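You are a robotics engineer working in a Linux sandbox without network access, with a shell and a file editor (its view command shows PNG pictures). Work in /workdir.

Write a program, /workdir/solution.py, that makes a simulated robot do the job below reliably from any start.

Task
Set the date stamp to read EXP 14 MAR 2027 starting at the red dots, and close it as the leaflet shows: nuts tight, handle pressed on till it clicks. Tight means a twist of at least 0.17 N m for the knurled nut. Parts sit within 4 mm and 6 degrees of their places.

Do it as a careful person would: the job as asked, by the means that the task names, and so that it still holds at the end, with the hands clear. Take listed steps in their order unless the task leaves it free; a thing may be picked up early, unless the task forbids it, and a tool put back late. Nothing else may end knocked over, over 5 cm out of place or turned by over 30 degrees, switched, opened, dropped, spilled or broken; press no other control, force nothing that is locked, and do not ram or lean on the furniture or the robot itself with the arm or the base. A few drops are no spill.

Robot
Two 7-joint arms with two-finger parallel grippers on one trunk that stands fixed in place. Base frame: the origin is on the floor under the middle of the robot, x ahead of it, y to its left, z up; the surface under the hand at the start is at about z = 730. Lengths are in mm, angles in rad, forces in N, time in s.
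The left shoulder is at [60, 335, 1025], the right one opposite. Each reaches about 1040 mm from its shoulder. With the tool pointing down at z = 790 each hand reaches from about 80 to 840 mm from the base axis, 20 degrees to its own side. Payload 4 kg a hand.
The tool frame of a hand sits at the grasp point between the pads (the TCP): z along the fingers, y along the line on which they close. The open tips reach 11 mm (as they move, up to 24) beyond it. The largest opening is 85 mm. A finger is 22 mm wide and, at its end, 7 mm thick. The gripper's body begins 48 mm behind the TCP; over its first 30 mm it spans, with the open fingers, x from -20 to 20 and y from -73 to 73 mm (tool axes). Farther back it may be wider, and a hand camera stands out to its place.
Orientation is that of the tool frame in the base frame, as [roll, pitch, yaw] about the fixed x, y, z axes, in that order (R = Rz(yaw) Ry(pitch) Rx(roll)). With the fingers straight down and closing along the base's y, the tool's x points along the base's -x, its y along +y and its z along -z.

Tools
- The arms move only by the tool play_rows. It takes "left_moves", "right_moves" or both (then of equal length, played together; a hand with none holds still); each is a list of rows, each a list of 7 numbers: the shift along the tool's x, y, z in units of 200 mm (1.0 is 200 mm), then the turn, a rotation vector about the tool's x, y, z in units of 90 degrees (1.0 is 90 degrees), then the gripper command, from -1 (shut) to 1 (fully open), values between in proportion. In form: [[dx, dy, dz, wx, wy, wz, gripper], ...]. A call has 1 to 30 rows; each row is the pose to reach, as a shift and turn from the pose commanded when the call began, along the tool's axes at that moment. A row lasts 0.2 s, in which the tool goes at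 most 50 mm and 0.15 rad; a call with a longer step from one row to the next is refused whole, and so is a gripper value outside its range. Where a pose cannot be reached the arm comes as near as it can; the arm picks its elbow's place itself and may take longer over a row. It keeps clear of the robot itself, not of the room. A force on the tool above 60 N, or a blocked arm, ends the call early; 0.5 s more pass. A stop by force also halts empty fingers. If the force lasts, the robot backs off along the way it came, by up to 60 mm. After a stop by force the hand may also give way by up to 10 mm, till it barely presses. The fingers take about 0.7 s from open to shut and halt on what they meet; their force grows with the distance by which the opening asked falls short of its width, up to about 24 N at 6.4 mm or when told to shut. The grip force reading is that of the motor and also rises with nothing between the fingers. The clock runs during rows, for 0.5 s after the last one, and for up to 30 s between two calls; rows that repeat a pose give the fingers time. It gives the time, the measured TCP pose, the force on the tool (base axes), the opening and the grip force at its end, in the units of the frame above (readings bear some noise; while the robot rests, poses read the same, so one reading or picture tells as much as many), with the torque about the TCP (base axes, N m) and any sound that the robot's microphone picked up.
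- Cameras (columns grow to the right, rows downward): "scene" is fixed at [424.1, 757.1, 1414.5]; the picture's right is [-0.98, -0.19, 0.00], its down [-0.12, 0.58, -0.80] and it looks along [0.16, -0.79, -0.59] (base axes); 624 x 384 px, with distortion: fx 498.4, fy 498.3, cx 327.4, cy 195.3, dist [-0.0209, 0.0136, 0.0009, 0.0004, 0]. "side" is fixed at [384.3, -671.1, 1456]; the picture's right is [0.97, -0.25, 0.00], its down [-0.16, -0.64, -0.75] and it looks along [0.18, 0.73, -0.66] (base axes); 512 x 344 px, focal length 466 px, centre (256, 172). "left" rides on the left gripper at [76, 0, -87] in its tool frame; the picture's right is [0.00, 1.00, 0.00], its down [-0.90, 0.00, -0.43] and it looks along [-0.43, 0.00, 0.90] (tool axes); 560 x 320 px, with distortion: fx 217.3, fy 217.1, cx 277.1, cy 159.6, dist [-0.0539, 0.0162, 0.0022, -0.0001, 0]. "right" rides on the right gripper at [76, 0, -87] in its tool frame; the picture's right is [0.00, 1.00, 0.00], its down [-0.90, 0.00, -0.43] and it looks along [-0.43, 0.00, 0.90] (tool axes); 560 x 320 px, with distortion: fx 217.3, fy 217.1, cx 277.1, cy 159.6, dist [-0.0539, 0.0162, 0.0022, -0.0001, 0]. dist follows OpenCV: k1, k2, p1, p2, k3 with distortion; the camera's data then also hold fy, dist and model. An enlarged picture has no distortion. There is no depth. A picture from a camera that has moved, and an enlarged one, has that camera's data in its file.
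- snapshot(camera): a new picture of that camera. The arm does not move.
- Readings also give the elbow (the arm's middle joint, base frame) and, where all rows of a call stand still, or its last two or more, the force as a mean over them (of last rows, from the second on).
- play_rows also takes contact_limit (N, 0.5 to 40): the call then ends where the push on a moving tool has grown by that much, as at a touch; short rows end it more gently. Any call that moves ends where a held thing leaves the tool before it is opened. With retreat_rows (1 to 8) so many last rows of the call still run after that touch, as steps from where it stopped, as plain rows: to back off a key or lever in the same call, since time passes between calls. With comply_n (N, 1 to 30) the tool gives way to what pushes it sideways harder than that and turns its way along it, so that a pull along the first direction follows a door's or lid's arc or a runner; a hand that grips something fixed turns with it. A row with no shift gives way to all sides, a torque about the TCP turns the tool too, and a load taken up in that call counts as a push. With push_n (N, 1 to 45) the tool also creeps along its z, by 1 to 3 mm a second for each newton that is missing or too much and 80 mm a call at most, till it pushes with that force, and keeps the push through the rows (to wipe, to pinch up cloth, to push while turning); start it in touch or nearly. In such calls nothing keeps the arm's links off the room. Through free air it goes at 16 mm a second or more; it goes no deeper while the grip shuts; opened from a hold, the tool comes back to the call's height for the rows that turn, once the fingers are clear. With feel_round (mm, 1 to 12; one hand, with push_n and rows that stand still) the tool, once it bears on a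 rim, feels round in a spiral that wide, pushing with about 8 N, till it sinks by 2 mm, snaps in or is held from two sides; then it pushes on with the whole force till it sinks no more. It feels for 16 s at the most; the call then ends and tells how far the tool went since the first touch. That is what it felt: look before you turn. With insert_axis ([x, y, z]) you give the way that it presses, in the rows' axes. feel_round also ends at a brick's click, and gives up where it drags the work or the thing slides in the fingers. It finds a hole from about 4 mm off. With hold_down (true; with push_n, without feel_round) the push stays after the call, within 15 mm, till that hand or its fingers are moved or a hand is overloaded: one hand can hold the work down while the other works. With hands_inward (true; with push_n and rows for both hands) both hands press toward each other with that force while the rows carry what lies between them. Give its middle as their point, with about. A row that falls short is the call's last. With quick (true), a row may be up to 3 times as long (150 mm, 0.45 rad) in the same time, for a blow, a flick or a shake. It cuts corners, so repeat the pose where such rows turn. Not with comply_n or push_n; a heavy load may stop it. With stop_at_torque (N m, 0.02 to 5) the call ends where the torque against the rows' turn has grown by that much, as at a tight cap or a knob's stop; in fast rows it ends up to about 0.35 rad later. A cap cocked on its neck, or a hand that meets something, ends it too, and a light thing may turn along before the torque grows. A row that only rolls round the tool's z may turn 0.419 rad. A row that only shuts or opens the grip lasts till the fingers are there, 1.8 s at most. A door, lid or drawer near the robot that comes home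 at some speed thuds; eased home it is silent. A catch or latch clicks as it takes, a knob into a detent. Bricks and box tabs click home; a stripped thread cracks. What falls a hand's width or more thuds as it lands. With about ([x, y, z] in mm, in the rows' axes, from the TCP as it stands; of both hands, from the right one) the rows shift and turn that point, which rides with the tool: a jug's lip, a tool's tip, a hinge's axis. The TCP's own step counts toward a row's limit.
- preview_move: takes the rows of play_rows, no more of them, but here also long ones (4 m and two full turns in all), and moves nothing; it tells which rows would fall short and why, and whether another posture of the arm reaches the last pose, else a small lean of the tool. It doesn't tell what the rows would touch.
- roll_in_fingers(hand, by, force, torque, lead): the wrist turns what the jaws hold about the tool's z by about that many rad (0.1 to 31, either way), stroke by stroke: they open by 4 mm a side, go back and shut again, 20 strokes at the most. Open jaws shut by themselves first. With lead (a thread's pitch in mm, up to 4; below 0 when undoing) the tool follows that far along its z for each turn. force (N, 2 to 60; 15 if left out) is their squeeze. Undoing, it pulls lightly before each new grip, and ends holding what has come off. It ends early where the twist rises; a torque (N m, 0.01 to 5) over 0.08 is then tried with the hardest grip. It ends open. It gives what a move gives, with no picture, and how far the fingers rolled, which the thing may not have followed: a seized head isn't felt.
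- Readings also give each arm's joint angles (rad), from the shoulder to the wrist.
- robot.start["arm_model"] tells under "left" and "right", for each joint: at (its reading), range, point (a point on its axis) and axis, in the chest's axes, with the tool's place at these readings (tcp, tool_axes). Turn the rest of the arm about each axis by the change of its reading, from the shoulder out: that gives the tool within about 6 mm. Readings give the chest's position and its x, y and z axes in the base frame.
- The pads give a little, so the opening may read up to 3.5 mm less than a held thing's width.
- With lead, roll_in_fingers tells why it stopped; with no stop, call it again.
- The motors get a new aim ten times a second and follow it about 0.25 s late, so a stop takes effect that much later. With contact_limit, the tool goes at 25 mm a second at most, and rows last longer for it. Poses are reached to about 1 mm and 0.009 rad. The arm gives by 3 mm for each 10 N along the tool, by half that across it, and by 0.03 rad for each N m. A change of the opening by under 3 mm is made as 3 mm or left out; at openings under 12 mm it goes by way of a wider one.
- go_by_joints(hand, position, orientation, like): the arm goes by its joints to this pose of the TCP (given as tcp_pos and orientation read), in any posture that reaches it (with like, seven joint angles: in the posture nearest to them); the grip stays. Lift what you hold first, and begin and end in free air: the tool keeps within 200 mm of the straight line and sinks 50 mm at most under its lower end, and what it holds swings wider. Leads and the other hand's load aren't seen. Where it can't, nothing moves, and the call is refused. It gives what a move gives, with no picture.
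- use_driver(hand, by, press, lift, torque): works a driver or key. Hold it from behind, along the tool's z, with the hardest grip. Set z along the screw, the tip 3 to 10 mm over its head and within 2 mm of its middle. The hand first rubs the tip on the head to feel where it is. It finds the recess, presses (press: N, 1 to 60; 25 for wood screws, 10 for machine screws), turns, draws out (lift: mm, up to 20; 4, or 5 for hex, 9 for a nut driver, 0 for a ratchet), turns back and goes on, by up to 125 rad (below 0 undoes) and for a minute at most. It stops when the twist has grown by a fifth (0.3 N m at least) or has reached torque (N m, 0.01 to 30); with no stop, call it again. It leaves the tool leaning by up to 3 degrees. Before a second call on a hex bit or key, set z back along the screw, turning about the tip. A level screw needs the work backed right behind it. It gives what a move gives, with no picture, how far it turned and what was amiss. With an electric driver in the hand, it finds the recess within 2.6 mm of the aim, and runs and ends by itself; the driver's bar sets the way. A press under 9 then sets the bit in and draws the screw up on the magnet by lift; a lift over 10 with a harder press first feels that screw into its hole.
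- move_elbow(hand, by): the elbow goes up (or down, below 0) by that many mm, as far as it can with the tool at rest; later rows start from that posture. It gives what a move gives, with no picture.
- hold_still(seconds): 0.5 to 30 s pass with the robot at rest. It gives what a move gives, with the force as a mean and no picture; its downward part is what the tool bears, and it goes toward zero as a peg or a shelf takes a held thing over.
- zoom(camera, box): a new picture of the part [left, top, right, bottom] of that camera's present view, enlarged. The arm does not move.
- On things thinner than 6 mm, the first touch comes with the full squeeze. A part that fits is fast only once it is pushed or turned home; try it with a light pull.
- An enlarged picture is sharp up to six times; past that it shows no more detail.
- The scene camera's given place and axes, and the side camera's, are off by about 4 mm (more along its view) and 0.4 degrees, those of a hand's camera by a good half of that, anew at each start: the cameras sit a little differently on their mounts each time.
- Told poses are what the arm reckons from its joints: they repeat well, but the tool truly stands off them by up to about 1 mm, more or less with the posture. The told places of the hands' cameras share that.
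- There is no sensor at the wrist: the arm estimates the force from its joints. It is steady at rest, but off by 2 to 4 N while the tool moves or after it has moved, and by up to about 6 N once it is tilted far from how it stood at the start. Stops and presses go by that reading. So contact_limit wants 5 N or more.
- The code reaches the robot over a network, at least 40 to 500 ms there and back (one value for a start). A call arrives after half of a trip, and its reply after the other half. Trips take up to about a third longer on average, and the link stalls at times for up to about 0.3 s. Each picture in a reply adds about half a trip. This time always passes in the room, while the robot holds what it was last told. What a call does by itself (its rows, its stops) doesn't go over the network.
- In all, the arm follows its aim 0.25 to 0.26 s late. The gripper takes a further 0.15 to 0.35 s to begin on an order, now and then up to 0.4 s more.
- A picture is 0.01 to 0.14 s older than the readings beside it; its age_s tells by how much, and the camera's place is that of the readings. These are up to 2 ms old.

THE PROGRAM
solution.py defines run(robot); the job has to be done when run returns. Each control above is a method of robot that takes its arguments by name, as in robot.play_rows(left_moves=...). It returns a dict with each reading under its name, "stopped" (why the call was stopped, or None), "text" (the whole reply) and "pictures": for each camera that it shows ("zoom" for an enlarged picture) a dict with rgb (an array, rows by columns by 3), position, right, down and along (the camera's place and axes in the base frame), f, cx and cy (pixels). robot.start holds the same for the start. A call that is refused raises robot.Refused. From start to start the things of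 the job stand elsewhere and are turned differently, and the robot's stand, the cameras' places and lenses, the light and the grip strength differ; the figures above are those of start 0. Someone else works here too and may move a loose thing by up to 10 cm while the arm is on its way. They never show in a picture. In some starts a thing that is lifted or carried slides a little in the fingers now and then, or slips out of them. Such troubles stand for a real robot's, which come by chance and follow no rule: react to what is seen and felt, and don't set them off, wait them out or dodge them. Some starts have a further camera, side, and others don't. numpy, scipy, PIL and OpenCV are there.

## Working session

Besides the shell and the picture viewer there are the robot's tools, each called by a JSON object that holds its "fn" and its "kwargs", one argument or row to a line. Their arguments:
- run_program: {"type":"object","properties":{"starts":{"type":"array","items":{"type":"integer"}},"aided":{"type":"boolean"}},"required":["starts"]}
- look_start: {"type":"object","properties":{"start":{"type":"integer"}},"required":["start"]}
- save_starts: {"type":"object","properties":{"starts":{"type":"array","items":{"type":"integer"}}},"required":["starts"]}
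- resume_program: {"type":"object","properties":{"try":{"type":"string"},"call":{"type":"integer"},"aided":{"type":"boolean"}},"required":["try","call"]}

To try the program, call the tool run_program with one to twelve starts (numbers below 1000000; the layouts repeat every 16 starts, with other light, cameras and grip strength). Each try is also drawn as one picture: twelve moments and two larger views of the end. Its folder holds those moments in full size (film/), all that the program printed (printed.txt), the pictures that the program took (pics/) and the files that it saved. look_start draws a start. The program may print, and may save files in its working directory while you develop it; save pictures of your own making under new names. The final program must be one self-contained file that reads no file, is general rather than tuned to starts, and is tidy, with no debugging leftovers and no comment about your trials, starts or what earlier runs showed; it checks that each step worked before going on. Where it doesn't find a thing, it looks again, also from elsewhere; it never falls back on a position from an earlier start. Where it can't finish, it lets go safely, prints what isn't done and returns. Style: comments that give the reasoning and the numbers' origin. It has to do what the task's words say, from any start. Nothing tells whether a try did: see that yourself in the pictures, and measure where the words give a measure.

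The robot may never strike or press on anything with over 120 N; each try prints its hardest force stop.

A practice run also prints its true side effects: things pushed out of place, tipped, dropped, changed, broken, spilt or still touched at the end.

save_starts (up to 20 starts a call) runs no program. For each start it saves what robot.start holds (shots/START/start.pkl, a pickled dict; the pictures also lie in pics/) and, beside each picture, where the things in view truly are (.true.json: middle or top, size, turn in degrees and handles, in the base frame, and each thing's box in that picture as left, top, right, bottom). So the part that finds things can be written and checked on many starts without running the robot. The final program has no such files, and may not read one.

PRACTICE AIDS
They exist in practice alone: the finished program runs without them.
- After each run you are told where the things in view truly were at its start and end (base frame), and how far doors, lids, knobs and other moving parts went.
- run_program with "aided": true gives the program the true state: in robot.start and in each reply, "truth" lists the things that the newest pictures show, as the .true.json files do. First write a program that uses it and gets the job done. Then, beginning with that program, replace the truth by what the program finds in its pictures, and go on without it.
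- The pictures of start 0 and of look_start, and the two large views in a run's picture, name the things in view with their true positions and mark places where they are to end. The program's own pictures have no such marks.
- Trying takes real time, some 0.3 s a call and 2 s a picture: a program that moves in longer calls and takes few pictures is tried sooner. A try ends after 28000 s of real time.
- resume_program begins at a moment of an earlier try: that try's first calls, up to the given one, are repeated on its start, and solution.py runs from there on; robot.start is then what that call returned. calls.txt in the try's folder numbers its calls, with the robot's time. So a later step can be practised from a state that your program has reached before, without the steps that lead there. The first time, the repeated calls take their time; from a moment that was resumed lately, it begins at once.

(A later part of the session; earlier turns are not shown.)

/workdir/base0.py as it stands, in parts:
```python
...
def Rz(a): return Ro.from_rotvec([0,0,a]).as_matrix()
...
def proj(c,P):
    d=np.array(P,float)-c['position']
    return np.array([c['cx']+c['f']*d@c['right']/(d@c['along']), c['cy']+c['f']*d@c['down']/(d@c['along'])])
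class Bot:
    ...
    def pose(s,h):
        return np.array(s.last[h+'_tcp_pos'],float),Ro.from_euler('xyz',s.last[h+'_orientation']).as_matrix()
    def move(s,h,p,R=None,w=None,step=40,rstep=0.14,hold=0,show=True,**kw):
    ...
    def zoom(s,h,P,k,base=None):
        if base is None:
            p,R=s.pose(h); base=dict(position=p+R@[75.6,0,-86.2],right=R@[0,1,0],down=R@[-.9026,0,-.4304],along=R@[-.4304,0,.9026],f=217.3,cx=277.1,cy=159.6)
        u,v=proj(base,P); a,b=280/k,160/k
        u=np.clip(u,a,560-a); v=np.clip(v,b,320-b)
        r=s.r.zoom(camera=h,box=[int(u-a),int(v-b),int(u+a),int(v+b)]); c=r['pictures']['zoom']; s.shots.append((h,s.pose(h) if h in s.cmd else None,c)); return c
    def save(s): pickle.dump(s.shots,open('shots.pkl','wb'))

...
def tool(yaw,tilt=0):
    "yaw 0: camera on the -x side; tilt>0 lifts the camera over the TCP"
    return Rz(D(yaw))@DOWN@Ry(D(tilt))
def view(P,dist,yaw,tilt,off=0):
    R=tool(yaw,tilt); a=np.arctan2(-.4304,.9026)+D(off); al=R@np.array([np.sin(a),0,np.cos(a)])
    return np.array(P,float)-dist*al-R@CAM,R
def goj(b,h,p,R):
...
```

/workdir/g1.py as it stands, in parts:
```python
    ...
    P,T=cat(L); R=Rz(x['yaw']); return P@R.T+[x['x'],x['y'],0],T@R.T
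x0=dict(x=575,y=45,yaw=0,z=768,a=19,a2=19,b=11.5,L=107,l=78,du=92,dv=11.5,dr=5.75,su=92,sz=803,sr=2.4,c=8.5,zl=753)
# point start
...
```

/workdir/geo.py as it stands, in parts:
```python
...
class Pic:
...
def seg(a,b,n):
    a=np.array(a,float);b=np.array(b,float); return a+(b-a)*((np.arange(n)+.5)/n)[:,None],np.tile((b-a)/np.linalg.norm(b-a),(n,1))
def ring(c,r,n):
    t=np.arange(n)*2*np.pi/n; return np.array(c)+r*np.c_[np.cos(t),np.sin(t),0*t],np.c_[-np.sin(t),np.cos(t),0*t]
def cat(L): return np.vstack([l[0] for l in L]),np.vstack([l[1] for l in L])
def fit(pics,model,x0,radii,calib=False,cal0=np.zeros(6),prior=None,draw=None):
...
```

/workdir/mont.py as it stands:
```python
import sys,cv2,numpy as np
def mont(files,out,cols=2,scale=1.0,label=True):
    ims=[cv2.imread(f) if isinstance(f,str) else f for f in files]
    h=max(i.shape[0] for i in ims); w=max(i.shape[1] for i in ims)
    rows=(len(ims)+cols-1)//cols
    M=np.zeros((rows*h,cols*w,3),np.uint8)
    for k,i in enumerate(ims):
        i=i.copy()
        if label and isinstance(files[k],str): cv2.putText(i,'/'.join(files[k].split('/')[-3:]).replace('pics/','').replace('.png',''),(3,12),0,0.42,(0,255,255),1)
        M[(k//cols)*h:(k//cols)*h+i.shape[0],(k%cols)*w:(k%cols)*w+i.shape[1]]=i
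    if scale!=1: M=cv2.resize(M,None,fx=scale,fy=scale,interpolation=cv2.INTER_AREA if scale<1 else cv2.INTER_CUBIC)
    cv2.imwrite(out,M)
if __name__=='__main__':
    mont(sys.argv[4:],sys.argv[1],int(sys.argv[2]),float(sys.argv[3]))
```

View /workdir/v/a.png

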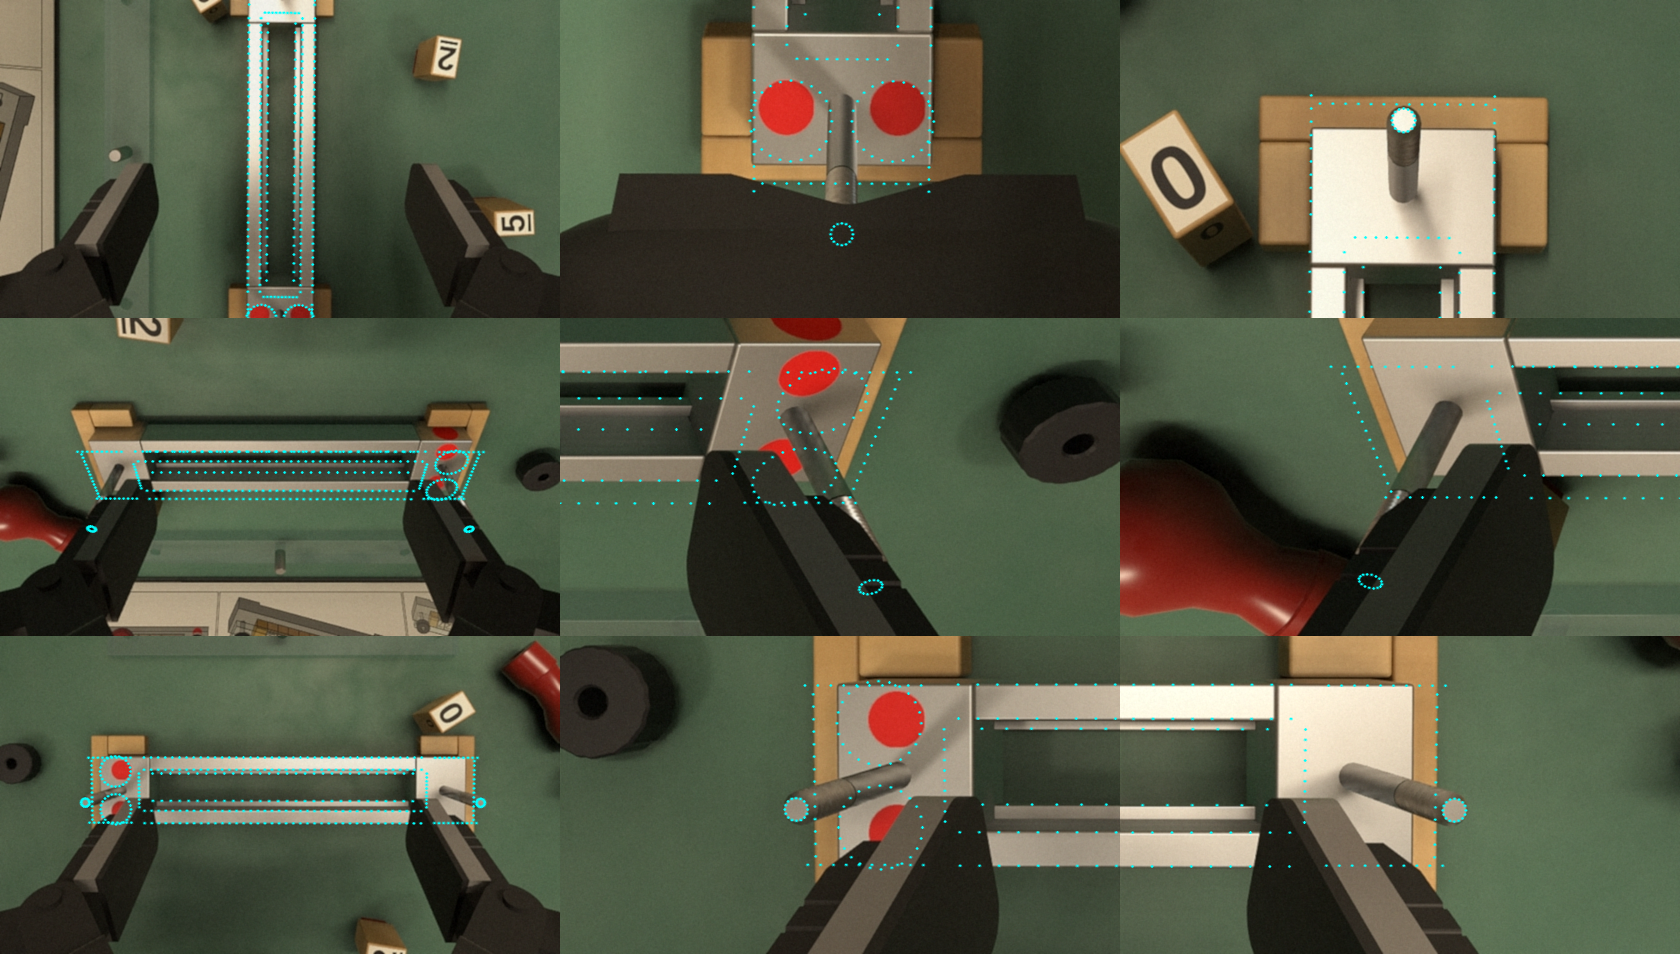

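```bash
cd /workdir; sed -i 's/z=768,a=19/z=760,a=19/; s/zl=753/zl=746/; s/dr=5.75/dr=6/;s/sz=803,/sz=801,/; s/,prior=lambda x:\[(x\[.sz.\]-803)\*3\]/,prior=lambda x:[(x["L"]-107)*3]/' g1.py; python3 g1.py
```

```text
1 765 [486.644  56.438 486.577  33.535]
1 770 [489.456  56.176 489.39   33.816]
4 765 [485.457  29.348 484.898  50.722]
4 770 [488.335  25.2   487.795  45.886]
7 765 [485.665  57.662 482.923  36.921]
7 770 [487.795  58.088 485.117  37.839]
2 800 [667.383  44.614 800.   ]
2 805 [665.62   44.636 805.   ]
8 800 [667.127  45.208 800.   ]
8 805 [664.515  46.073 805.   ]
7 800 [483.586  45.516 800.   ]
7 805 [486.199  46.372 805.   ]
{'x': 575.041, 'y': 45.118, 'yaw': 0.01, 'z': 759.717, 'a': 18.804, 'a2': 18.697, 'b': 11.634, 'L': 107.002, 'l': 76.173, 'du': 91.859, 'dv': 11.698, 'dr': 5.752, 'su': 91.056, 'sz': 801.359, 'sr': 1.892, 'c': 8.349, 'zl': 746.246} [-0.504  0.544  0.076  0.    -0.    -0.011] med 0.14217472577795595 1487
```

View /workdir/v/a.png

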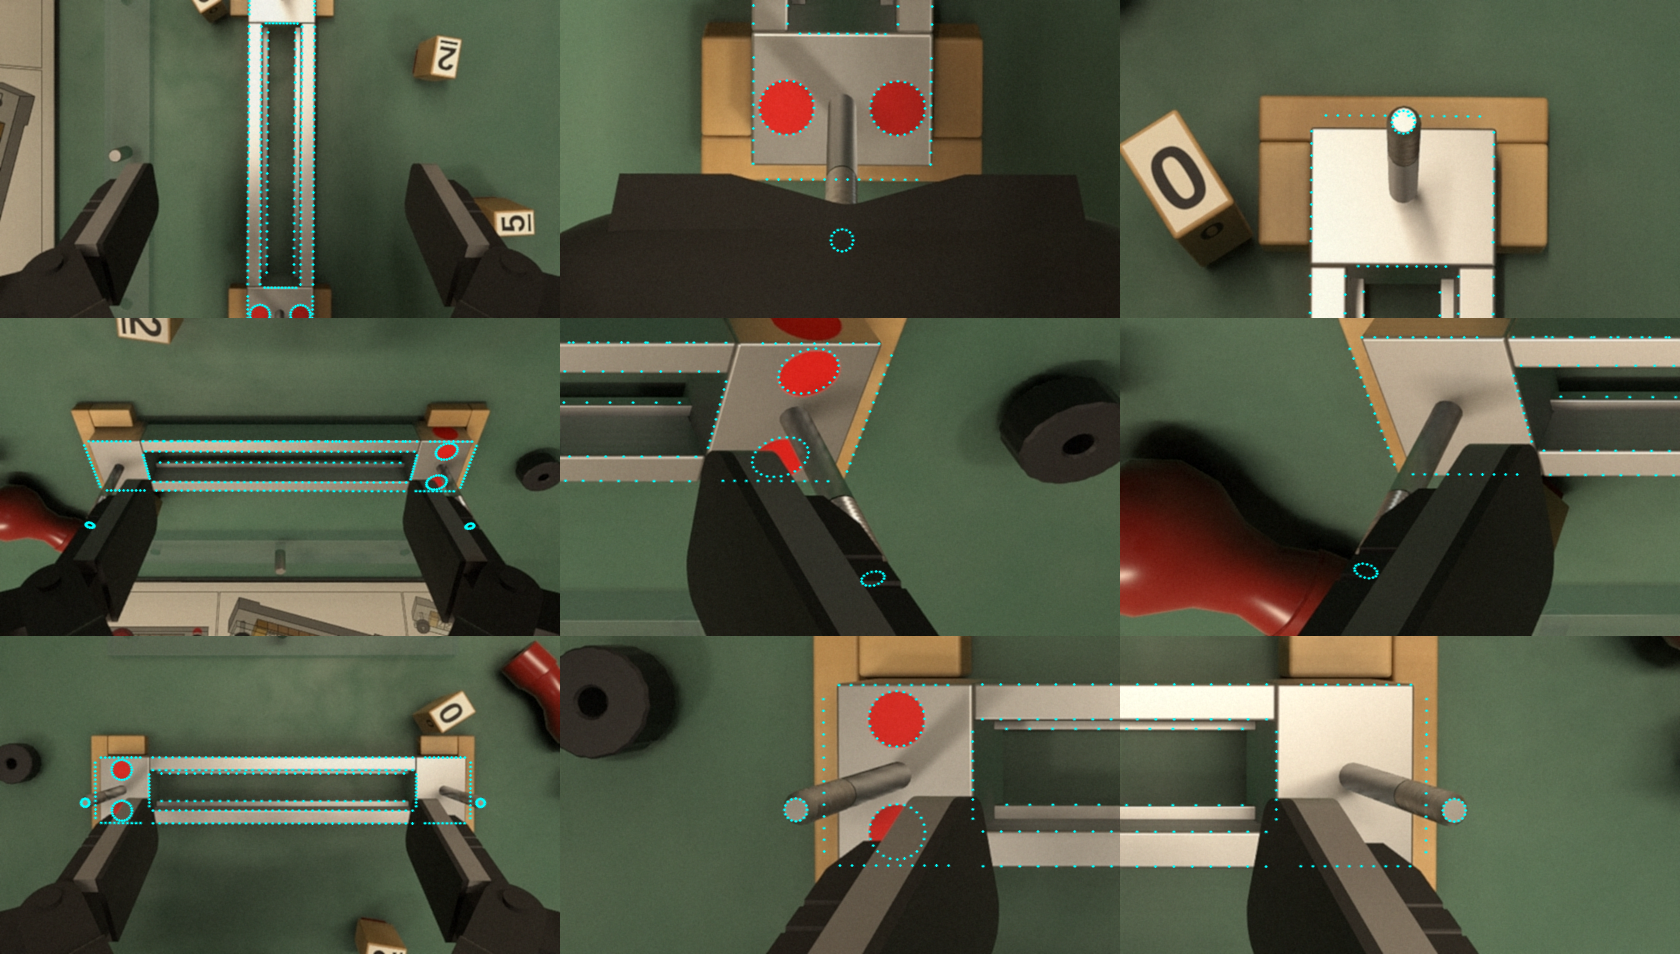

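```bash
cd /workdir; cat > g1.py <<'E'
from geo import *
S=pickle.load(open('runs/006_start4/shots.pkl','rb')); PP=[Pic(s[2]) for s in S]
def frame(x,p):
    L=[];z=x['z']
    for s in(-1,1):
        L+=[seg([-76,s*x['a'],z],[76,s*x['a'],z],40),seg([-76,s*x['b'],z],[76,s*x['b'],z],40),seg([s*x['L'],-17,z],[s*x['L'],17,z],14),seg([s*x['l'],-10,z],[s*x['l'],10,z],10),
            ring([-x['du'],s*x['dv'],z],x['dr'],24),ring([s*x['su'],0,x['sz']],x['sr'],16),seg([-76,s*x['c'],x['zl']],[76,s*x['c'],x['zl']],30)]
        for t in(-1,1): L.append(seg([t*80,s*x['a2'],z],[t*102,s*x['a2'],z],10))
    P,T=cat(L); R=Rz(x['yaw']); return P@R.T+[x['x'],x['y'],0],T@R.T
if __name__=='__main__':
    x0={'x': 575.041, 'y': 45.118, 'yaw': 0.01, 'z': 759.717, 'a': 18.804, 'a2': 18.697, 'b': 11.634, 'L': 104.002, 'l': 76.173, 'du': 91.859, 'dv': 11.698, 'dr': 5.752, 'su': 91.056, 'sz': 801.359, 'sr': 1.892, 'c': 8.349, 'zl': 746.246}
    x,cal=fit(PP[:9],frame,x0,[1,1,0.7,0.7],calib=True,cal0=np.array([-0.504,0.544,0.076,0,0,-0.011]))
    x,cal=fit(PP[:9],frame,x,[1,1,0.7,0.7],calib=True,cal0=cal,prior=lambda x:[(x["L"]-107)*30])
    pickle.dump(cal,open('cal4.pkl','wb'))
    S=pickle.load(open('runs/004_start1/shots.pkl','rb')); PP=[Pic(s[2]) for s in S if 'dist' not in s[2]]
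    x.update(x=695,y=75,yaw=-np.pi/2); fix={k:x[k] for k in x if k not in('x','y','z','yaw')}
    for c0 in (0,-4):
        y,cal=fit(PP,lambda y,p:frame({**fix,**y},p),dict(x=695,y=75,yaw=-np.pi/2,z=760),[4,3,2,1,1,0.7],calib=True,cal0=np.array([0,0,c0,0,0,0.]),draw='v/a.png')
    x,cal=fit(PP,frame,{**fix,**y},[1,1,0.7,0.7],calib=True,cal0=cal)
E
python3 g1.py
```

```text
{'x': 575.091, 'y': 45.21, 'yaw': 0.013, 'z': 758.823, 'a': 21.26, 'a2': 21.246, 'b': 13.171, 'L': 117.282, 'l': 86.069, 'du': 103.796, 'dv': 13.208, 'dr': 6.474, 'su': 103.225, 'sz': 804.939, 'sr': 2.156, 'c': 9.462, 'zl': 743.675} [ -0.481  -3.828 -26.74   -0.003  -0.001  -0.014] med 0.14603663327880684 1509
{'x': 575.05, 'y': 45.114, 'yaw': 0.012, 'z': 759.567, 'a': 19.372, 'a2': 19.307, 'b': 12.014, 'L': 107.0, 'l': 78.495, 'du': 94.694, 'dv': 12.065, 'dr': 5.922, 'su': 94.104, 'sz': 801.804, 'sr': 1.954, 'c': 8.596, 'zl': 745.765} [-0.148 -0.827 -6.148 -0.002 -0.002 -0.013] med 0.14165430341458848 1528
{'x': 695.016, 'y': 74.284, 'yaw': -1.568, 'z': 759.859} [ 0.013  0.491  1.989  0.007  0.001 -0.002] med 0.13934255811660967 938
{'x': 695.018, 'y': 74.277, 'yaw': -1.568, 'z': 759.854} [-0.012  0.501  1.995  0.008  0.001 -0.002] med 0.13797833269402535 937
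{'a': 19.547, 'a2': 19.517, 'b': 12.125, 'L': 108.098, 'l': 79.352, 'du': 95.474, 'dv': 12.199, 'dr': 5.945, 'su': 95.582, 'sz': 796.776, 'sr': 1.986, 'c': 7.805, 'zl': 743.684, 'x': 695.453, 'y': 73.507, 'yaw': -1.561, 'z': 755.125} [-0.698 -3.12   4.044 -0.001  0.003 -0.008] med 0.08991897744380026 1001
```

```bash
cd /workdir; cat > solution.py <<'E'
import sys,os; sys.path.insert(0,'/workdir')
from base0 import *
def run(robot):
    b=Bot(robot)
    b.move('left',[350,300,1150]); b.move('left',[250,550,1150])
    F=np.array([575,45,760]); A=[483,45,770]; B=[667,45,770]
    def look(h,P,dist,yaw,tilt,off):
        p,R=view(P,dist,yaw,tilt,off)
        if goj(b,h,p,R):
            b.zoom(h,F,min(dist/130,3)); b.zoom(h,A,min(dist/50,6)); b.zoom(h,B,min(dist/50,6))
    def fingers(h):
        p,R=b.pose(h)
        for w in (85,0):
            b.move(h,b.cmd[h][0],w=w,hold=3)
            b.zoom(h,p+R@[0,0,-10],2)
            for y in ((-42,42) if w else (0,)): b.zoom(h,p+R@[0,y,-5],4)
        b.move(h,b.cmd[h][0],w=85,hold=3)
    h='right'
    for yaw,tilt,dist,dx,off in ((80,15,330,0,12),(80,15,200,0,12),(80,15,220,-70,12),(80,15,220,50,12),(80,15,220,0,25),(130,15,240,0,15),(180,20,240,0,15),(180,20,330,0,15),(230,20,240,0,15),(270,20,200,0,12),(270,20,330,0,12),(270,35,240,-60,12)):
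        look(h,F+[dx,0,0],dist,yaw,tilt,off)
    goj(b,h,[480,-60,900],tool(200,10)); fingers(h)
    goj(b,h,[350,-450,1100],tool(200,0))
    h='left'
    goj(b,h,[450,100,1150],tool(90,0))
    for yaw,tilt,dist,dx,off in ((90,0,330,0,12),(90,0,200,0,12),(90,0,220,-70,12),(90,0,220,50,12),(130,10,240,0,15),(180,15,240,0,15),(180,15,330,0,15),(230,20,240,0,15),(270,20,200,0,12),(270,20,330,0,12)):
        look(h,F+[dx,0,0],dist,yaw,tilt,off)
    goj(b,h,[480,-60,900],tool(200,10)); fingers(h)
    b.save()
E
```

```text
(no output)
```

{"fn": "run_program", "kwargs": {
  "starts": [3,11,4]
}}

```text
start 3: the program ran to its end; ended at 110 s after 90 calls; force stops 0; side effects: none; picture: runs/007_start3/film.png
truly, at the start (base frame, mm): expiry type block middle [729.0, 51.0, 758.0], turned 104.0 degrees; figure one type block middle [282.0, -59.0, 758.0], turned 49.0 degrees; figure four type block middle [437.0, -98.0, 758.0], turned -46.0 degrees; march type block middle [327.0, -146.0, 758.0], turned -154.0 degrees; figure two type block middle [696.0, -10.0, 758.0], turned -46.0 degrees; figure zero type block middle [633.0, -17.0, 758.0], turned 145.0 degrees; figure two type block middle [437.0, 32.0, 758.0], turned 137.0 degrees; figure seven type block middle [608.0, -140.0, 758.0], turned -121.0 degrees; brass wedge middle [640.0, -82.0, 756.0], turned -54.0 degrees; clear back plate middle [598.0, 123.0, 755.0], turned 171.0 degrees; knurled nut middle [327.0, 168.0, 748.0], turned 86.0 degrees; knurled nut middle [397.0, 56.0, 748.0], turned 75.0 degrees; stamp handle middle [755.0, 144.0, 757.0], turned 87.0 degrees; leaflet middle [575.0, 284.0, 875.0], turned 0.0 degrees; green work board middle [575.0, 120.0, 740.0], turned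 0.0 degrees; stamp frame middle [575.0, 45.0, 772.0], turned 0.0 degrees
truly, at the end (base frame, mm): expiry type block middle [729.0, 51.0, 758.0], turned 104.0 degrees; figure one type block middle [282.0, -59.0, 758.0], turned 49.0 degrees; figure four type block middle [437.0, -98.0, 758.0], turned -46.0 degrees; march type block middle [327.0, -146.0, 758.0], turned -154.0 degrees; figure two type block middle [696.0, -10.0, 758.0], turned -46.0 degrees; figure zero type block middle [633.0, -17.0, 758.0], turned 145.0 degrees; figure two type block middle [437.0, 32.0, 758.0], turned 137.0 degrees; figure seven type block middle [608.0, -140.0, 758.0], turned -121.0 degrees; brass wedge middle [640.0, -82.0, 756.0], turned -54.0 degrees; clear back plate middle [598.0, 123.0, 755.0], turned 171.0 degrees; knurled nut middle [327.0, 168.0, 748.0], turned 86.0 degrees; knurled nut middle [397.0, 56.0, 748.0], turned 75.0 degrees; stamp handle middle [755.0, 144.0, 757.0], turned 87.0 degrees; figure five type block middle [540.0, -85.0, 758.0], turned 3.0 degrees; stamp frame middle [575.0, 45.0, 772.0], turned 0.0 degrees; green work board middle [575.0, 120.0, 740.0], turned 0.0 degrees
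truly, parts that move: door lever turns from 0 (shut) to 40 (open) degrees: -0 at the start, -0 to -0 on the way, -0 at the end
69 ] err [-0.2   -0.297 -0.09 ] [ 0.002  0.002 -0.003] [ 0.298  0.77  -0.5    0.957  0.342  1.485  0.869] [0.302, 0.77, -0.492, 0.955, 0.337, 1.487, 0.876] None 73.9 1.6
goj left [575.     73.932 868.279] err [ 0.5    0.468 -0.079] [ 0.    -0.004  0.002] [ 0.21   0.843 -0.5    1.256  0.405  1.14   0.835] [0.215, 0.838, -0.487, 1.262, 0.398, 1.131, 0.838] None 76.2 1.3
goj left [505.     69.265 887.727] err [-0.1    0.035 -0.027] [ 0.    -0.005  0.002] [ 0.236  0.695 -0.5    1.482  0.36   1.057  0.755] [0.232, 0.693, -0.51, 1.489, 0.37, 1.051, 0.744] None 78.1 1.1
goj left [625.     69.265 887.727] err [ 0.2    0.435 -0.927] [-0.002  0.001 -0.   ] [ 0.229  0.932 -0.5    0.995  0.411  1.302  0.912] [0.237, 0.927, -0.473, 0.997, 0.387, 1.295, 0.925] None 80.7 1.8
goj left [538.095  88.982 901.973] err [-0.095 -0.182  0.027] [-0.001 -0.003  0.002] [ 0.109  0.623 -0.5    1.58   0.295  0.853  0.191] [0.117, 0.618, -0.487, 1.585, 0.286, 0.846, 0.194] None 84.1 2.6
goj left [505.431  45.    896.429] err [0.269 0.3   0.571] [-0.002  0.004 -0.002] [ 0.334  0.594 -0.5    1.678  0.627  0.824 -1.143] [0.354, 0.586, -0.464, 1.676, 0.592, 0.815, -1.112] None 89.2 3.7
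goj left [498.36  45.   986.15] err [ 0.14 -0.1   0.45] [ 0.001 -0.003  0.005] [ 0.338  0.466 -0.5    1.551  0.47   1.028 -0.987] [0.332, 0.468, -0.513, 1.553, 0.483, 1.03, -1.004] None 91.2 1.3
goj left [522.809 -17.199 889.846] err [ 0.191 -0.101  0.054] [ 0.001 -0.002  0.   ] [ 0.582  0.856 -0.5    1.219  0.737  1.317 -2.075] [0.606, 0.846, -0.45, 1.218, 0.703, 1.302, -2.056] None 95.6 3.2
goj left [575.    -19.22  851.854] err [-0.4   -0.38  -0.454] [0.002 0.001 0.001] [ 0.593  1.169 -0.5    0.637  0.683  1.676 -2.464] [0.609, 1.162, -0.44, 0.635, 0.632, 1.667, -2.449] None 98.5 1.8
no ik [575.    -33.951 981.017] None
goj left [480, -60, 900] err [ 0.2  0.  -0.1] [ 0.002 -0.001  0.   ] [ 0.567  0.759 -0.5    1.328  0.562  1.132 -1.533] [0.559, 0.763, -0.518, 1.328, 0.578, 1.138, -1.543] None 102.4 2.8
left to [480. -60. 900.] err [ 0.2 -0.1 -0.4] [0.002 0.    0.002] F [1.1, -0.1, -1.0] w 85.2 0.1 q [0.559, 0.764, -0.518, 1.326, 0.578, 1.14, -1.543] None 103.8 [] 1.3 
left to [480. -60. 900.] err [ 0.2 -0.1 -0.3] [ 0.002 -0.001  0.002] F [1.3, 0.0, -1.0] w 0.0 32.6 q [0.559, 0.764, -0.518, 1.326, 0.578, 1.14, -1.543] None 106.8 [] 2.0 
left to [480. -60. 900.] err [ 0.2 -0.1 -0.3] [ 0.002 -0.001  0.002] F [1.1, 0.1, -0.8] w 85.2 0.1 q [0.559, 0.764, -0.518, 1.326, 0.578, 1.14, -1.543] None 109.5 [] 1.9

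start 11: the program ran to its end; ended at 106 s after 90 calls; force stops 0; side effects: none; picture: runs/007_start11/film.png
truly, at the start (base frame, mm): expiry type block middle [450.0, -133.0, 758.0], turned 115.0 degrees; figure one type block middle [344.0, 95.0, 758.0], turned 50.0 degrees; figure four type block middle [342.0, -126.0, 758.0], turned 77.0 degrees; march type block middle [501.0, -128.0, 758.0], turned -121.0 degrees; figure two type block middle [729.0, -133.0, 758.0], turned 39.0 degrees; figure zero type block middle [376.0, 8.0, 758.0], turned 136.0 degrees; figure two type block middle [479.0, 96.0, 758.0], turned 147.0 degrees; figure seven type block middle [597.0, -112.0, 758.0], turned 58.0 degrees; brass wedge middle [878.0, -80.0, 756.0], turned -84.0 degrees; clear back plate middle [575.0, 140.0, 755.0], turned 0.0 degrees; knurled nut middle [294.0, 131.0, 748.0], turned 105.0 degrees; knurled nut middle [417.0, 130.0, 748.0], turned -117.0 degrees; stamp handle middle [793.0, 113.0, 757.0], turned 161.0 degrees; leaflet middle [575.0, 284.0, 875.0], turned 0.0 degrees; green work board middle [575.0, 120.0, 740.0], turned 0.0 degrees; stamp frame middle [575.0, 45.0, 772.0], turned 0.0 degrees
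truly, at the end (base frame, mm): expiry type block middle [450.0, -133.0, 758.0], turned 115.0 degrees; figure one type block middle [344.0, 95.0, 758.0], turned 50.0 degrees; figure four type block middle [342.0, -126.0, 758.0], turned 77.0 degrees; march type block middle [501.0, -128.0, 758.0], turned -121.0 degrees; figure two type block middle [729.0, -133.0, 758.0], turned 39.0 degrees; figure zero type block middle [376.0, 8.0, 758.0], turned 136.0 degrees; figure two type block middle [479.0, 96.0, 758.0], turned 147.0 degrees; figure seven type block middle [597.0, -112.0, 758.0], turned 58.0 degrees; brass wedge middle [878.0, -80.0, 756.0], turned -84.0 degrees; clear back plate middle [575.0, 140.0, 755.0], turned 0.0 degrees; knurled nut middle [294.0, 131.0, 748.0], turned 105.0 degrees; knurled nut middle [417.0, 130.0, 748.0], turned -117.0 degrees; stamp handle middle [793.0, 113.0, 757.0], turned 161.0 degrees; figure five type block middle [540.0, -85.0, 758.0], turned 3.0 degrees; stamp frame middle [575.0, 45.0, 772.0], turned 0.0 degrees; green work board middle [575.0, 120.0, 740.0], turned 0.0 degrees
truly, parts that move: door lever turns from 0 (shut) to 40 (open) degrees: -0 at the start, -0 to -0 on the way, -0 at the end
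97 994.69 ] err [ 0.4   -0.397 -0.29 ] [0.002 0.004 0.002] [ 0.298  0.77  -0.5    0.956  0.342  1.485  0.87 ] [0.304, 0.773, -0.49, 0.948, 0.335, 1.492, 0.873] None 71.7 1.8
goj left [575.     73.932 868.279] err [ 0.1    0.068 -0.679] [ 0.    -0.002  0.002] [ 0.21   0.844 -0.5    1.256  0.405  1.14   0.835] [0.215, 0.841, -0.49, 1.258, 0.4, 1.136, 0.838] None 73.8 1.4
goj left [505.     69.265 887.727] err [0.1   0.435 0.073] [ 0.    -0.004  0.001] [ 0.235  0.695 -0.5    1.481  0.361  1.057  0.755] [0.229, 0.696, -0.513, 1.485, 0.372, 1.054, 0.745] None 75.5 1.1
goj left [625.     69.265 887.727] err [-0.5    0.235 -0.327] [ 0.002  0.006 -0.   ] [ 0.229  0.932 -0.5    0.994  0.411  1.302  0.913] [0.237, 0.93, -0.476, 0.99, 0.389, 1.304, 0.925] None 77.9 1.6
goj left [538.095  88.982 901.973] err [0.205 0.118 0.027] [ 0.001 -0.002 -0.001] [ 0.109  0.623 -0.5    1.58   0.295  0.853  0.191] [0.124, 0.618, -0.475, 1.58, 0.274, 0.85, 0.209] None 81.1 2.3
goj left [505.431  45.    896.429] err [-0.031 -0.2    0.271] [ 0.001 -0.001  0.002] [ 0.334  0.594 -0.5    1.678  0.627  0.824 -1.142] [0.363, 0.585, -0.454, 1.679, 0.595, 0.812, -1.121] None 86.1 3.9
goj left [498.36  45.   986.15] err [-0.46 -0.2   0.35] [ 0.001 -0.001  0.002] [ 0.337  0.466 -0.5    1.551  0.47   1.028 -0.987] [0.33, 0.466, -0.513, 1.552, 0.478, 1.03, -0.997] None 87.8 1.3
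goj left [522.809 -17.199 889.846] err [-0.309 -0.301 -0.846] [ 0.002 -0.     0.001] [ 0.581  0.856 -0.5    1.218  0.737  1.317 -2.075] [0.606, 0.848, -0.452, 1.218, 0.703, 1.304, -2.058] None 92.1 3.5
goj left [575.    -19.22  851.854] err [0.5   0.02  0.046] [-0.002  0.001 -0.001] [ 0.594  1.169 -0.5    0.636  0.683  1.677 -2.464] [0.607, 1.161, -0.435, 0.637, 0.627, 1.663, -2.443] None 94.7 2.0
no ik [575.    -33.951 981.017] None
goj left [480, -60, 900] err [-0.1 -0.1  0. ] [ 0.001  0.001 -0.002] [ 0.567  0.759 -0.5    1.328  0.562  1.132 -1.532] [0.553, 0.766, -0.529, 1.325, 0.583, 1.143, -1.545] None 98.4 2.7
left to [480. -60. 900.] err [-0.1 -0.1 -0.1] [ 0.001  0.002 -0.002] F [-0.5, 1.1, 0.6] w 85.1 0.0 q [0.553, 0.768, -0.529, 1.325, 0.583, 1.145, -1.545] None 99.8 [] 1.2 
left to [480. -60. 900.] err [-0.1 -0.1  0. ] [ 0.001  0.002 -0.002] F [-0.4, 0.9, 0.6] w 0.0 21.8 q [0.553, 0.766, -0.529, 1.325, 0.583, 1.145, -1.545] None 103.0 [] 2.2 
left to [480. -60. 900.] err [-0.1 -0.1  0. ] [ 0.001  0.002 -0.002] F [-0.4, 1.0, 0.6] w 85.1 0.0 q [0.553, 0.766, -0.529, 1.325, 0.583, 1.145, -1.545] None 105.8 [] 1.9

start 4: the program ran to its end; ended at 130 s after 90 calls; force stops 0; side effects: none; picture: runs/007_start4/film.png
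truly, at the start (base frame, mm): expiry type block middle [793.0, -115.0, 758.0], turned -163.0 degrees; figure one type block middle [298.0, -142.0, 758.0], turned -145.0 degrees; figure four type block middle [505.0, -85.0, 758.0], turned 70.0 degrees; march type block middle [449.0, -126.0, 758.0], turned 177.0 degrees; figure two type block middle [763.0, 48.0, 758.0], turned -112.0 degrees; figure zero type block middle [668.0, 90.0, 758.0], turned 123.0 degrees; figure two type block middle [632.0, -46.0, 758.0], turned 81.0 degrees; figure seven type block middle [333.0, 48.0, 758.0], turned -88.0 degrees; brass wedge middle [739.0, -137.0, 756.0], turned -171.0 degrees; clear back plate middle [575.0, 140.0, 755.0], turned 0.0 degrees; knurled nut middle [314.0, 191.0, 748.0], turned 148.0 degrees; knurled nut middle [411.0, 60.0, 748.0], turned 68.0 degrees; stamp handle middle [739.0, 101.0, 757.0], turned -155.0 degrees; figure five type block middle [540.0, -85.0, 758.0], turned 3.0 degrees; leaflet middle [575.0, 284.0, 875.0], turned 0.0 degrees; green work board middle [575.0, 120.0, 740.0], turned 0.0 degrees
truly, at the end (base frame, mm): expiry type block middle [793.0, -115.0, 758.0], turned -163.0 degrees; figure one type block middle [298.0, -142.0, 758.0], turned -145.0 degrees; figure four type block middle [505.0, -85.0, 758.0], turned 70.0 degrees; march type block middle [449.0, -126.0, 758.0], turned 177.0 degrees; figure two type block middle [763.0, 48.0, 758.0], turned -112.0 degrees; figure zero type block middle [668.0, 90.0, 758.0], turned 123.0 degrees; figure two type block middle [632.0, -46.0, 758.0], turned 81.0 degrees; figure seven type block middle [333.0, 48.0, 758.0], turned -88.0 degrees; brass wedge middle [739.0, -137.0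, 756.0], turned -171.0 degrees; clear back plate middle [575.0, 140.0, 755.0], turned 0.0 degrees; knurled nut middle [314.0, 191.0, 748.0], turned 148.0 degrees; knurled nut middle [411.0, 60.0, 748.0], turned 68.0 degrees; stamp handle middle [739.0, 101.0, 757.0], turned -155.0 degrees; figure five type block middle [540.0, -85.0, 758.0], turned 3.0 degrees; stamp frame middle [575.0, 45.0, 772.0], turned 0.0 degrees; green work board middle [575.0, 120.0, 740.0], turned 0.0 degrees
truly, parts that move: door lever turns from 0 (shut) to 40 (open) degrees: -0 at the start, -0 to -0 on the way, -0 at the end
69 ] err [-0.1   -0.597  0.11 ] [-0. -0. -0.] [ 0.298  0.77  -0.5    0.956  0.342  1.485  0.87 ] [0.3, 0.768, -0.494, 0.958, 0.337, 1.484, 0.873] None 83.3 2.0
goj left [575.     73.932 868.279] err [ 0.2    1.168 -0.879] [ 0.004  0.002 -0.   ] [ 0.21   0.844 -0.5    1.256  0.405  1.14   0.835] [0.216, 0.843, -0.485, 1.255, 0.394, 1.14, 0.843] None 86.9 1.8
goj left [505.     69.265 887.727] err [ 0.5   -0.465  0.873] [ 0.002 -0.001 -0.002] [ 0.235  0.696 -0.5    1.481  0.361  1.057  0.755] [0.234, 0.698, -0.506, 1.478, 0.368, 1.063, 0.75] None 89.8 1.4
goj left [625.     69.265 887.727] err [-0.2   -0.065 -0.227] [ 0.     0.001 -0.002] [ 0.229  0.932 -0.5    0.994  0.411  1.302  0.913] [0.239, 0.927, -0.471, 0.997, 0.386, 1.297, 0.927] None 93.3 2.1
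goj left [538.095  88.982 901.973] err [ 0.605  0.018 -0.273] [ 0.003 -0.002 -0.001] [ 0.109  0.623 -0.5    1.58   0.295  0.853  0.191] [0.124, 0.62, -0.478, 1.58, 0.283, 0.852, 0.201] None 97.7 2.8
goj left [505.431  45.    896.429] err [ 0.069 -0.1   -0.129] [-0.002  0.005 -0.   ] [ 0.334  0.594 -0.5    1.678  0.627  0.824 -1.142] [0.363, 0.585, -0.45, 1.674, 0.579, 0.813, -1.101] None 103.8 4.6
goj left [498.36  45.   986.15] err [-0.36 -0.6   0.25] [ 0.003 -0.002  0.005] [ 0.337  0.466 -0.5    1.551  0.47   1.028 -0.987] [0.342, 0.466, -0.497, 1.55, 0.473, 1.031, -0.997] None 106.8 1.3
goj left [522.809 -17.199 889.846] err [-0.109 -0.201 -0.246] [-0.001 -0.001  0.001] [ 0.581  0.856 -0.5    1.219  0.737  1.317 -2.075] [0.606, 0.845, -0.449, 1.222, 0.702, 1.297, -2.058] None 112.3 3.1
goj left [575.    -19.22  851.854] err [ 0.3   -0.08  -0.754] [-0.003 -0.002  0.003] [ 0.593  1.169 -0.5    0.638  0.683  1.676 -2.464] [0.606, 1.159, -0.442, 0.646, 0.632, 1.658, -2.452] None 116.1 2.1
no ik [575.    -33.951 981.017] None
goj left [480, -60, 900] err [-0.3  0.3  0.6] [ 0.    -0.002  0.006] [ 0.567  0.759 -0.5    1.329  0.562  1.132 -1.532] [0.56, 0.761, -0.515, 1.328, 0.574, 1.138, -1.546] None 121.0 3.2
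left to [480. -60. 900.] err [-0.3  0.3  0.2] [-0.    -0.001  0.006] F [2.6, 1.1, -1.2] w 85.3 0.1 q [0.56, 0.763, -0.515, 1.328, 0.574, 1.138, -1.546] None 122.6 [] 1.2 
left to [480. -60. 900.] err [-0.3  0.2  0.1] [-0.    -0.001 -0.003] F [2.7, 1.4, -0.4] w 0.0 26.6 q [0.559, 0.761, -0.517, 1.33, 0.574, 1.136, -1.539] None 126.5 [] 1.9 
left to [480. -60. 900.] err [-0.3  0.2  0.1] [-0.    -0.001 -0.003] F [2.6, 1.4, -0.5] w 85.3 0.1 q [0.559, 0.761, -0.517, 1.33, 0.574, 1.136, -1.539] None 130.0 [] 1.9
```

```bash
cd /workdir; ls -la --time-style=full-iso runs/*/shots.pkl runs/00[789]*/solution.py| tail -8; grep -c "no ik" runs/00[789]*/printed.txt; R=runs/007_start3; F=($(ls $R/pics/*.png | grep -v 000_)); python3 mont.py v/a.png 3 0.8 ${F[@]: -8}
```

```text
-rw-r--r-- 1 agent agent 13370846 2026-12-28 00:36:29.902758009 +0000 runs/005_start1/shots.pkl
-rw-r--r-- 1 agent agent 10695450 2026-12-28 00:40:03.722767028 +0000 runs/006_start4/shots.pkl
-rw-r--r-- 1 agent agent 32620872 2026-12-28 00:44:33.002778386 +0000 runs/007_start11/shots.pkl
-rw-r--r-- 1 agent agent     1460 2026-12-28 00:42:36.452644743 +0000 runs/007_start11/solution.py
-rw-r--r-- 1 agent agent 32620872 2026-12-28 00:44:36.718778542 +0000 runs/007_start3/shots.pkl
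-rw-r--r-- 1 agent agent     1460 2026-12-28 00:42:35.822843023 +0000 runs/007_start3/solution.py
-rw-r--r-- 1 agent agent 32620872 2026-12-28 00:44:47.286778988 +0000 runs/007_start4/shots.pkl
-rw-r--r-- 1 agent agent     1460 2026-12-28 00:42:36.881995811 +0000 runs/007_start4/solution.py
runs/007_start11/printed.txt:5
runs/007_start3/printed.txt:5
runs/007_start4/printed.txt:5
```

View /workdir/v/a.png

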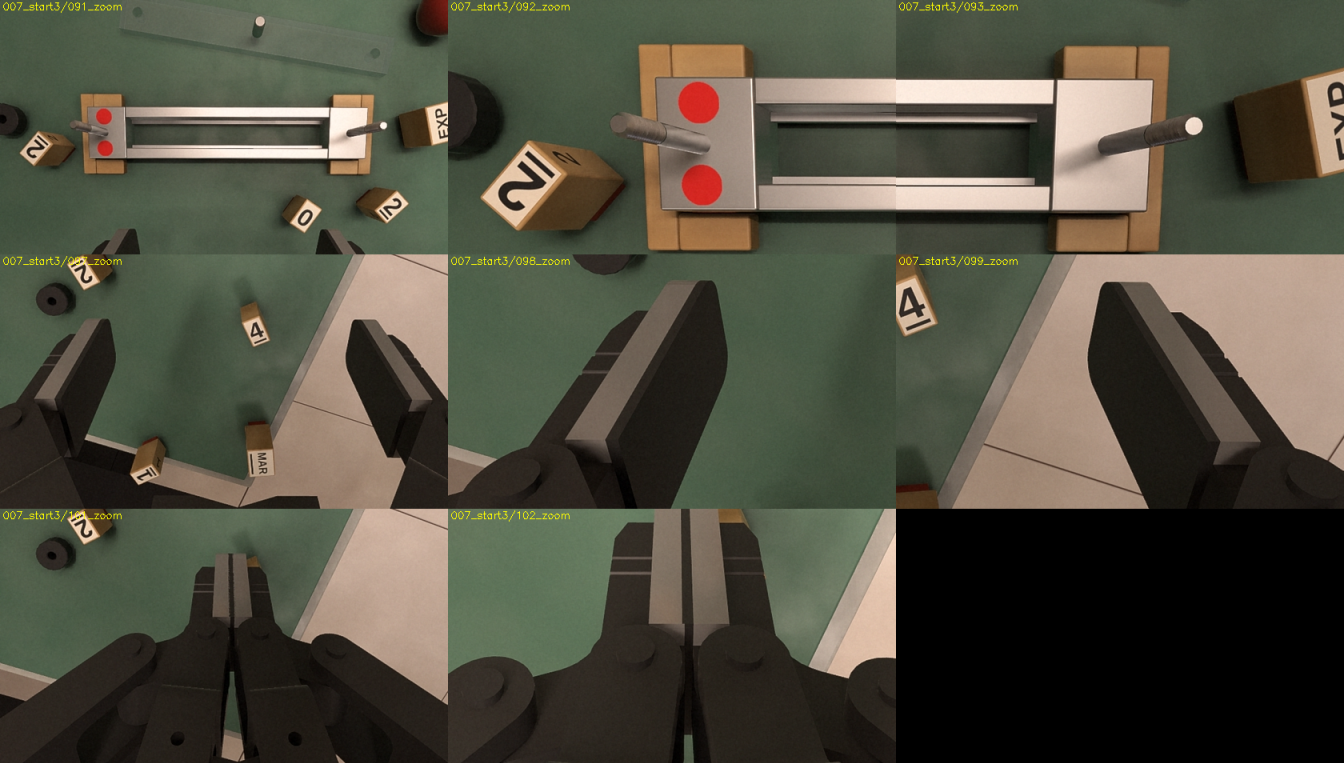

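```bash
cd /workdir; cat > g2.py <<'E'
from g1 import *
G={'z': 759.8, 'a': 19.2, 'a2': 19.2, 'b': 12.0, 'L': 107.0, 'l': 78.4, 'du': 94.5, 'dv': 12.0, 'dr': 5.9, 'su': 94.1, 'sz': 802.5, 'sr': 1.95, 'c': 8.5, 'zl': 746}
out={}
for st in (3,11,4):
    S=pickle.load(open(f'runs/007_start{st}/shots.pkl','rb'))
    for h in('right','left'):
        PP=[Pic(s[2]) for s in S if s[0]==h][:-5]
        fix={k:G[k] for k in G if k!='z'}
        y,cal=fit(PP,lambda y,p:frame({**fix,**y},p),dict(x=575,y=45,yaw=0,z=760),[4,3,2,1,0.7],calib=True)
        x,cal2=fit(PP,frame,{**fix,**y},[1,0.7],calib=True,cal0=cal)
        out[st,h]=(x,cal2)
        if st==4:
            for i in range(0,len(PP),3):
                fit(PP[i:i+3],lambda y,p:frame({**x,**y},p),{k:x[k] for k in('x','y','z','yaw')},[1,.7],cal0=cal2)
pickle.dump(out,open('cal7.pkl','wb'))
E
time python3 g2.py
```

```text
{'x': 576.608, 'y': 44.975, 'yaw': -0.0, 'z': 759.001} [-1.861 -1.669  7.129  0.001  0.    -0.003] med 0.15987478633610974 4776
{'a': 19.075, 'a2': 19.066, 'b': 12.157, 'L': 106.429, 'l': 78.32, 'du': 94.128, 'dv': 12.002, 'dr': 5.997, 'su': 94.298, 'sz': 800.317, 'sr': 1.962, 'c': 8.589, 'zl': 746.931, 'x': 576.558, 'y': 45.001, 'yaw': 0.001, 'z': 759.443} [-1.981 -1.849  7.572  0.001  0.001 -0.004] med 0.10621979858050572 4879
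{'x': 575.195, 'y': 45.407, 'yaw': 0.002, 'z': 760.681} [-2.105 -1.172 -0.618  0.003  0.001 -0.003] med 0.1835958902801516 5407
{'a': 19.154, 'a2': 19.095, 'b': 12.137, 'L': 106.461, 'l': 78.252, 'du': 94.167, 'dv': 12.013, 'dr': 5.942, 'su': 93.953, 'sz': 802.193, 'sr': 1.978, 'c': 8.573, 'zl': 748.039, 'x': 575.139, 'y': 45.348, 'yaw': 0.001, 'z': 760.788} [-2.088 -1.249 -0.074  0.003  0.001 -0.003] med 0.13356234108565573 5458
{'x': 574.565, 'y': 45.187, 'yaw': -0.001, 'z': 760.906} [-2.357 -0.496 -0.442  0.     0.001  0.003] med 0.16166429550162448 4799
{'a': 19.235, 'a2': 19.185, 'b': 12.169, 'L': 106.58, 'l': 78.301, 'du': 94.299, 'dv': 12.047, 'dr': 5.959, 'su': 94.269, 'sz': 803.192, 'sr': 1.971, 'c': 8.543, 'zl': 749.58, 'x': 574.542, 'y': 45.184, 'yaw': 0.002, 'z': 761.986} [-2.54  -0.464 -1.239  0.     0.002  0.   ] med 0.11434943912842441 4870
{'x': 575.126, 'y': 45.544, 'yaw': -0.0, 'z': 760.619} [ 0.396  2.065 -3.498  0.001  0.     0.005] med 0.19233789033293922 5464
{'a': 19.191, 'a2': 19.135, 'b': 12.081, 'L': 106.391, 'l': 78.179, 'du': 94.111, 'dv': 12.01, 'dr': 5.909, 'su': 93.856, 'sz': 802.509, 'sr': 1.93, 'c': 8.553, 'zl': 748.313, 'x': 575.057, 'y': 45.433, 'yaw': -0.0, 'z': 761.044} [ 0.456  1.949 -3.056  0.001  0.     0.005] med 0.15149679457037507 5478
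{'x': 574.861, 'y': 44.834, 'yaw': -0.003, 'z': 760.127} [-0.318 -0.221 -6.511 -0.002 -0.001  0.001] med 0.19412718758335537 4828
{'a': 19.168, 'a2': 19.062, 'b': 12.185, 'L': 106.256, 'l': 78.09, 'du': 93.944, 'dv': 11.994, 'dr': 5.927, 'su': 93.937, 'sz': 800.706, 'sr': 1.969, 'c': 8.424, 'zl': 748.697, 'x': 574.758, 'y': 44.837, 'yaw': -0.003, 'z': 759.74} [-0.375 -0.297 -4.782 -0.001 -0.001  0.002] med 0.12207826687461976 4854
{'x': 574.863, 'y': 44.887, 'z': 759.608, 'yaw': -0.004} [] med 0.10505489865368023 654
{'x': 574.544, 'y': 44.833, 'z': 759.456, 'yaw': -0.003} [] med 0.1259012530419527 623
{'x': 574.947, 'y': 44.822, 'z': 759.931, 'yaw': -0.003} [] med 0.06888885505534013 491
{'x': 574.862, 'y': 44.716, 'z': 760.343, 'yaw': -0.003} [] med 0.09876869651119666 480
{'x': 574.812, 'y': 44.917, 'z': 759.85, 'yaw': -0.003} [] med 0.12283352827758026 624
{'x': 574.829, 'y': 44.861, 'z': 759.779, 'yaw': -0.004} [] med 0.11643293189343248 650
{'x': 574.609, 'y': 44.81, 'z': 759.813, 'yaw': -0.003} [] med 0.08910428011216738 683
{'x': 574.665, 'y': 44.892, 'z': 759.441, 'yaw': -0.004} [] med 0.12911300941063591 644
{'x': 574.912, 'y': 44.69, 'yaw': 0.002, 'z': 760.55} [ 0.305 -2.399 -2.072 -0.004 -0.002  0.001] med 0.1902759712283032 5391
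{'a': 19.181, 'a2': 19.104, 'b': 12.142, 'L': 106.431, 'l': 78.253, 'du': 94.16, 'dv': 12.014, 'dr': 5.914, 'su': 93.96, 'sz': 800.809, 'sr': 1.959, 'c': 8.591, 'zl': 746.443, 'x': 574.939, 'y': 44.814, 'yaw': 0.002, 'z': 759.494} [ 0.2   -2.802 -0.289 -0.004 -0.002  0.002] med 0.1382338216344811 5422
{'x': 574.945, 'y': 44.859, 'z': 759.26, 'yaw': 0.002} [] med 0.11849982789540243 676
{'x': 574.963, 'y': 44.661, 'z': 759.471, 'yaw': 0.001} [] med 0.1952229942490601 642
{'x': 574.932, 'y': 44.87, 'z': 759.377, 'yaw': 0.001} [] med 0.15153651891436465 644
{'x': 574.965, 'y': 44.812, 'z': 759.637, 'yaw': 0.002} [] med 0.17862120601605513 636
{'x': 574.928, 'y': 44.857, 'z': 759.531, 'yaw': 0.002} [] med 0.08287097371997694 609
{'x': 574.932, 'y': 44.741, 'z': 759.532, 'yaw': 0.002} [] med 0.07499752128804604 469
{'x': 574.709, 'y': 44.844, 'z': 759.809, 'yaw': 0.003} [] med 0.10536490858730549 462
{'x': 575.006, 'y': 44.943, 'z': 759.451, 'yaw': 0.002} [] med 0.1186594838197021 630
{'x': 574.936, 'y': 44.742, 'z': 759.639, 'yaw': 0.002} [] med 0.13776171950902483 656
real	0m44.013s
user	1m9.249s
sys	0m0.252s
```

```bash
cd /workdir
cat > solution.py <<'E'
import sys,os; sys.path.insert(0,'/workdir')
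from base0 import *
def run(robot):
    b=Bot(robot)
    b.move('right',[350,-450,1150],show=False)
    c=robot.start['pictures']['scene']
    def z(P,k):
        u,v=proj(c,P); a,bb=312/k,192/k; u=np.clip(u,a,624-a); v=np.clip(v,bb,384-bb)
        r=robot.zoom(camera='scene',box=[int(u-a),int(v-bb),int(u+a),int(v+bb)]); b.shots.append(('left',b.pose('left'),r['pictures']['zoom']))
    d=np.array([520,120,1000])-c['position']; d/=np.linalg.norm(d); x=np.cross([0,0,1],d); x/=np.linalg.norm(x); zt=np.cross(x,d); zt*=-np.sign(zt[2])
    R=np.c_[x,np.cross(zt,x),zt]; p=np.array([520,120,1000])+100*zt
    goj(b,'left',p,R); z(p-100*zt,1.7)
    goj(b,'left',p,R@Rz(np.pi/2)); z(p-100*zt,1.7)
    b.move('left',p,w=30,hold=4,show=False); z(p-30*zt,3.5)
    b.move('left',p,w=0,hold=4,show=False); z(p-30*zt,3.5)
    b.save()
E
```

```text
(no output)
```

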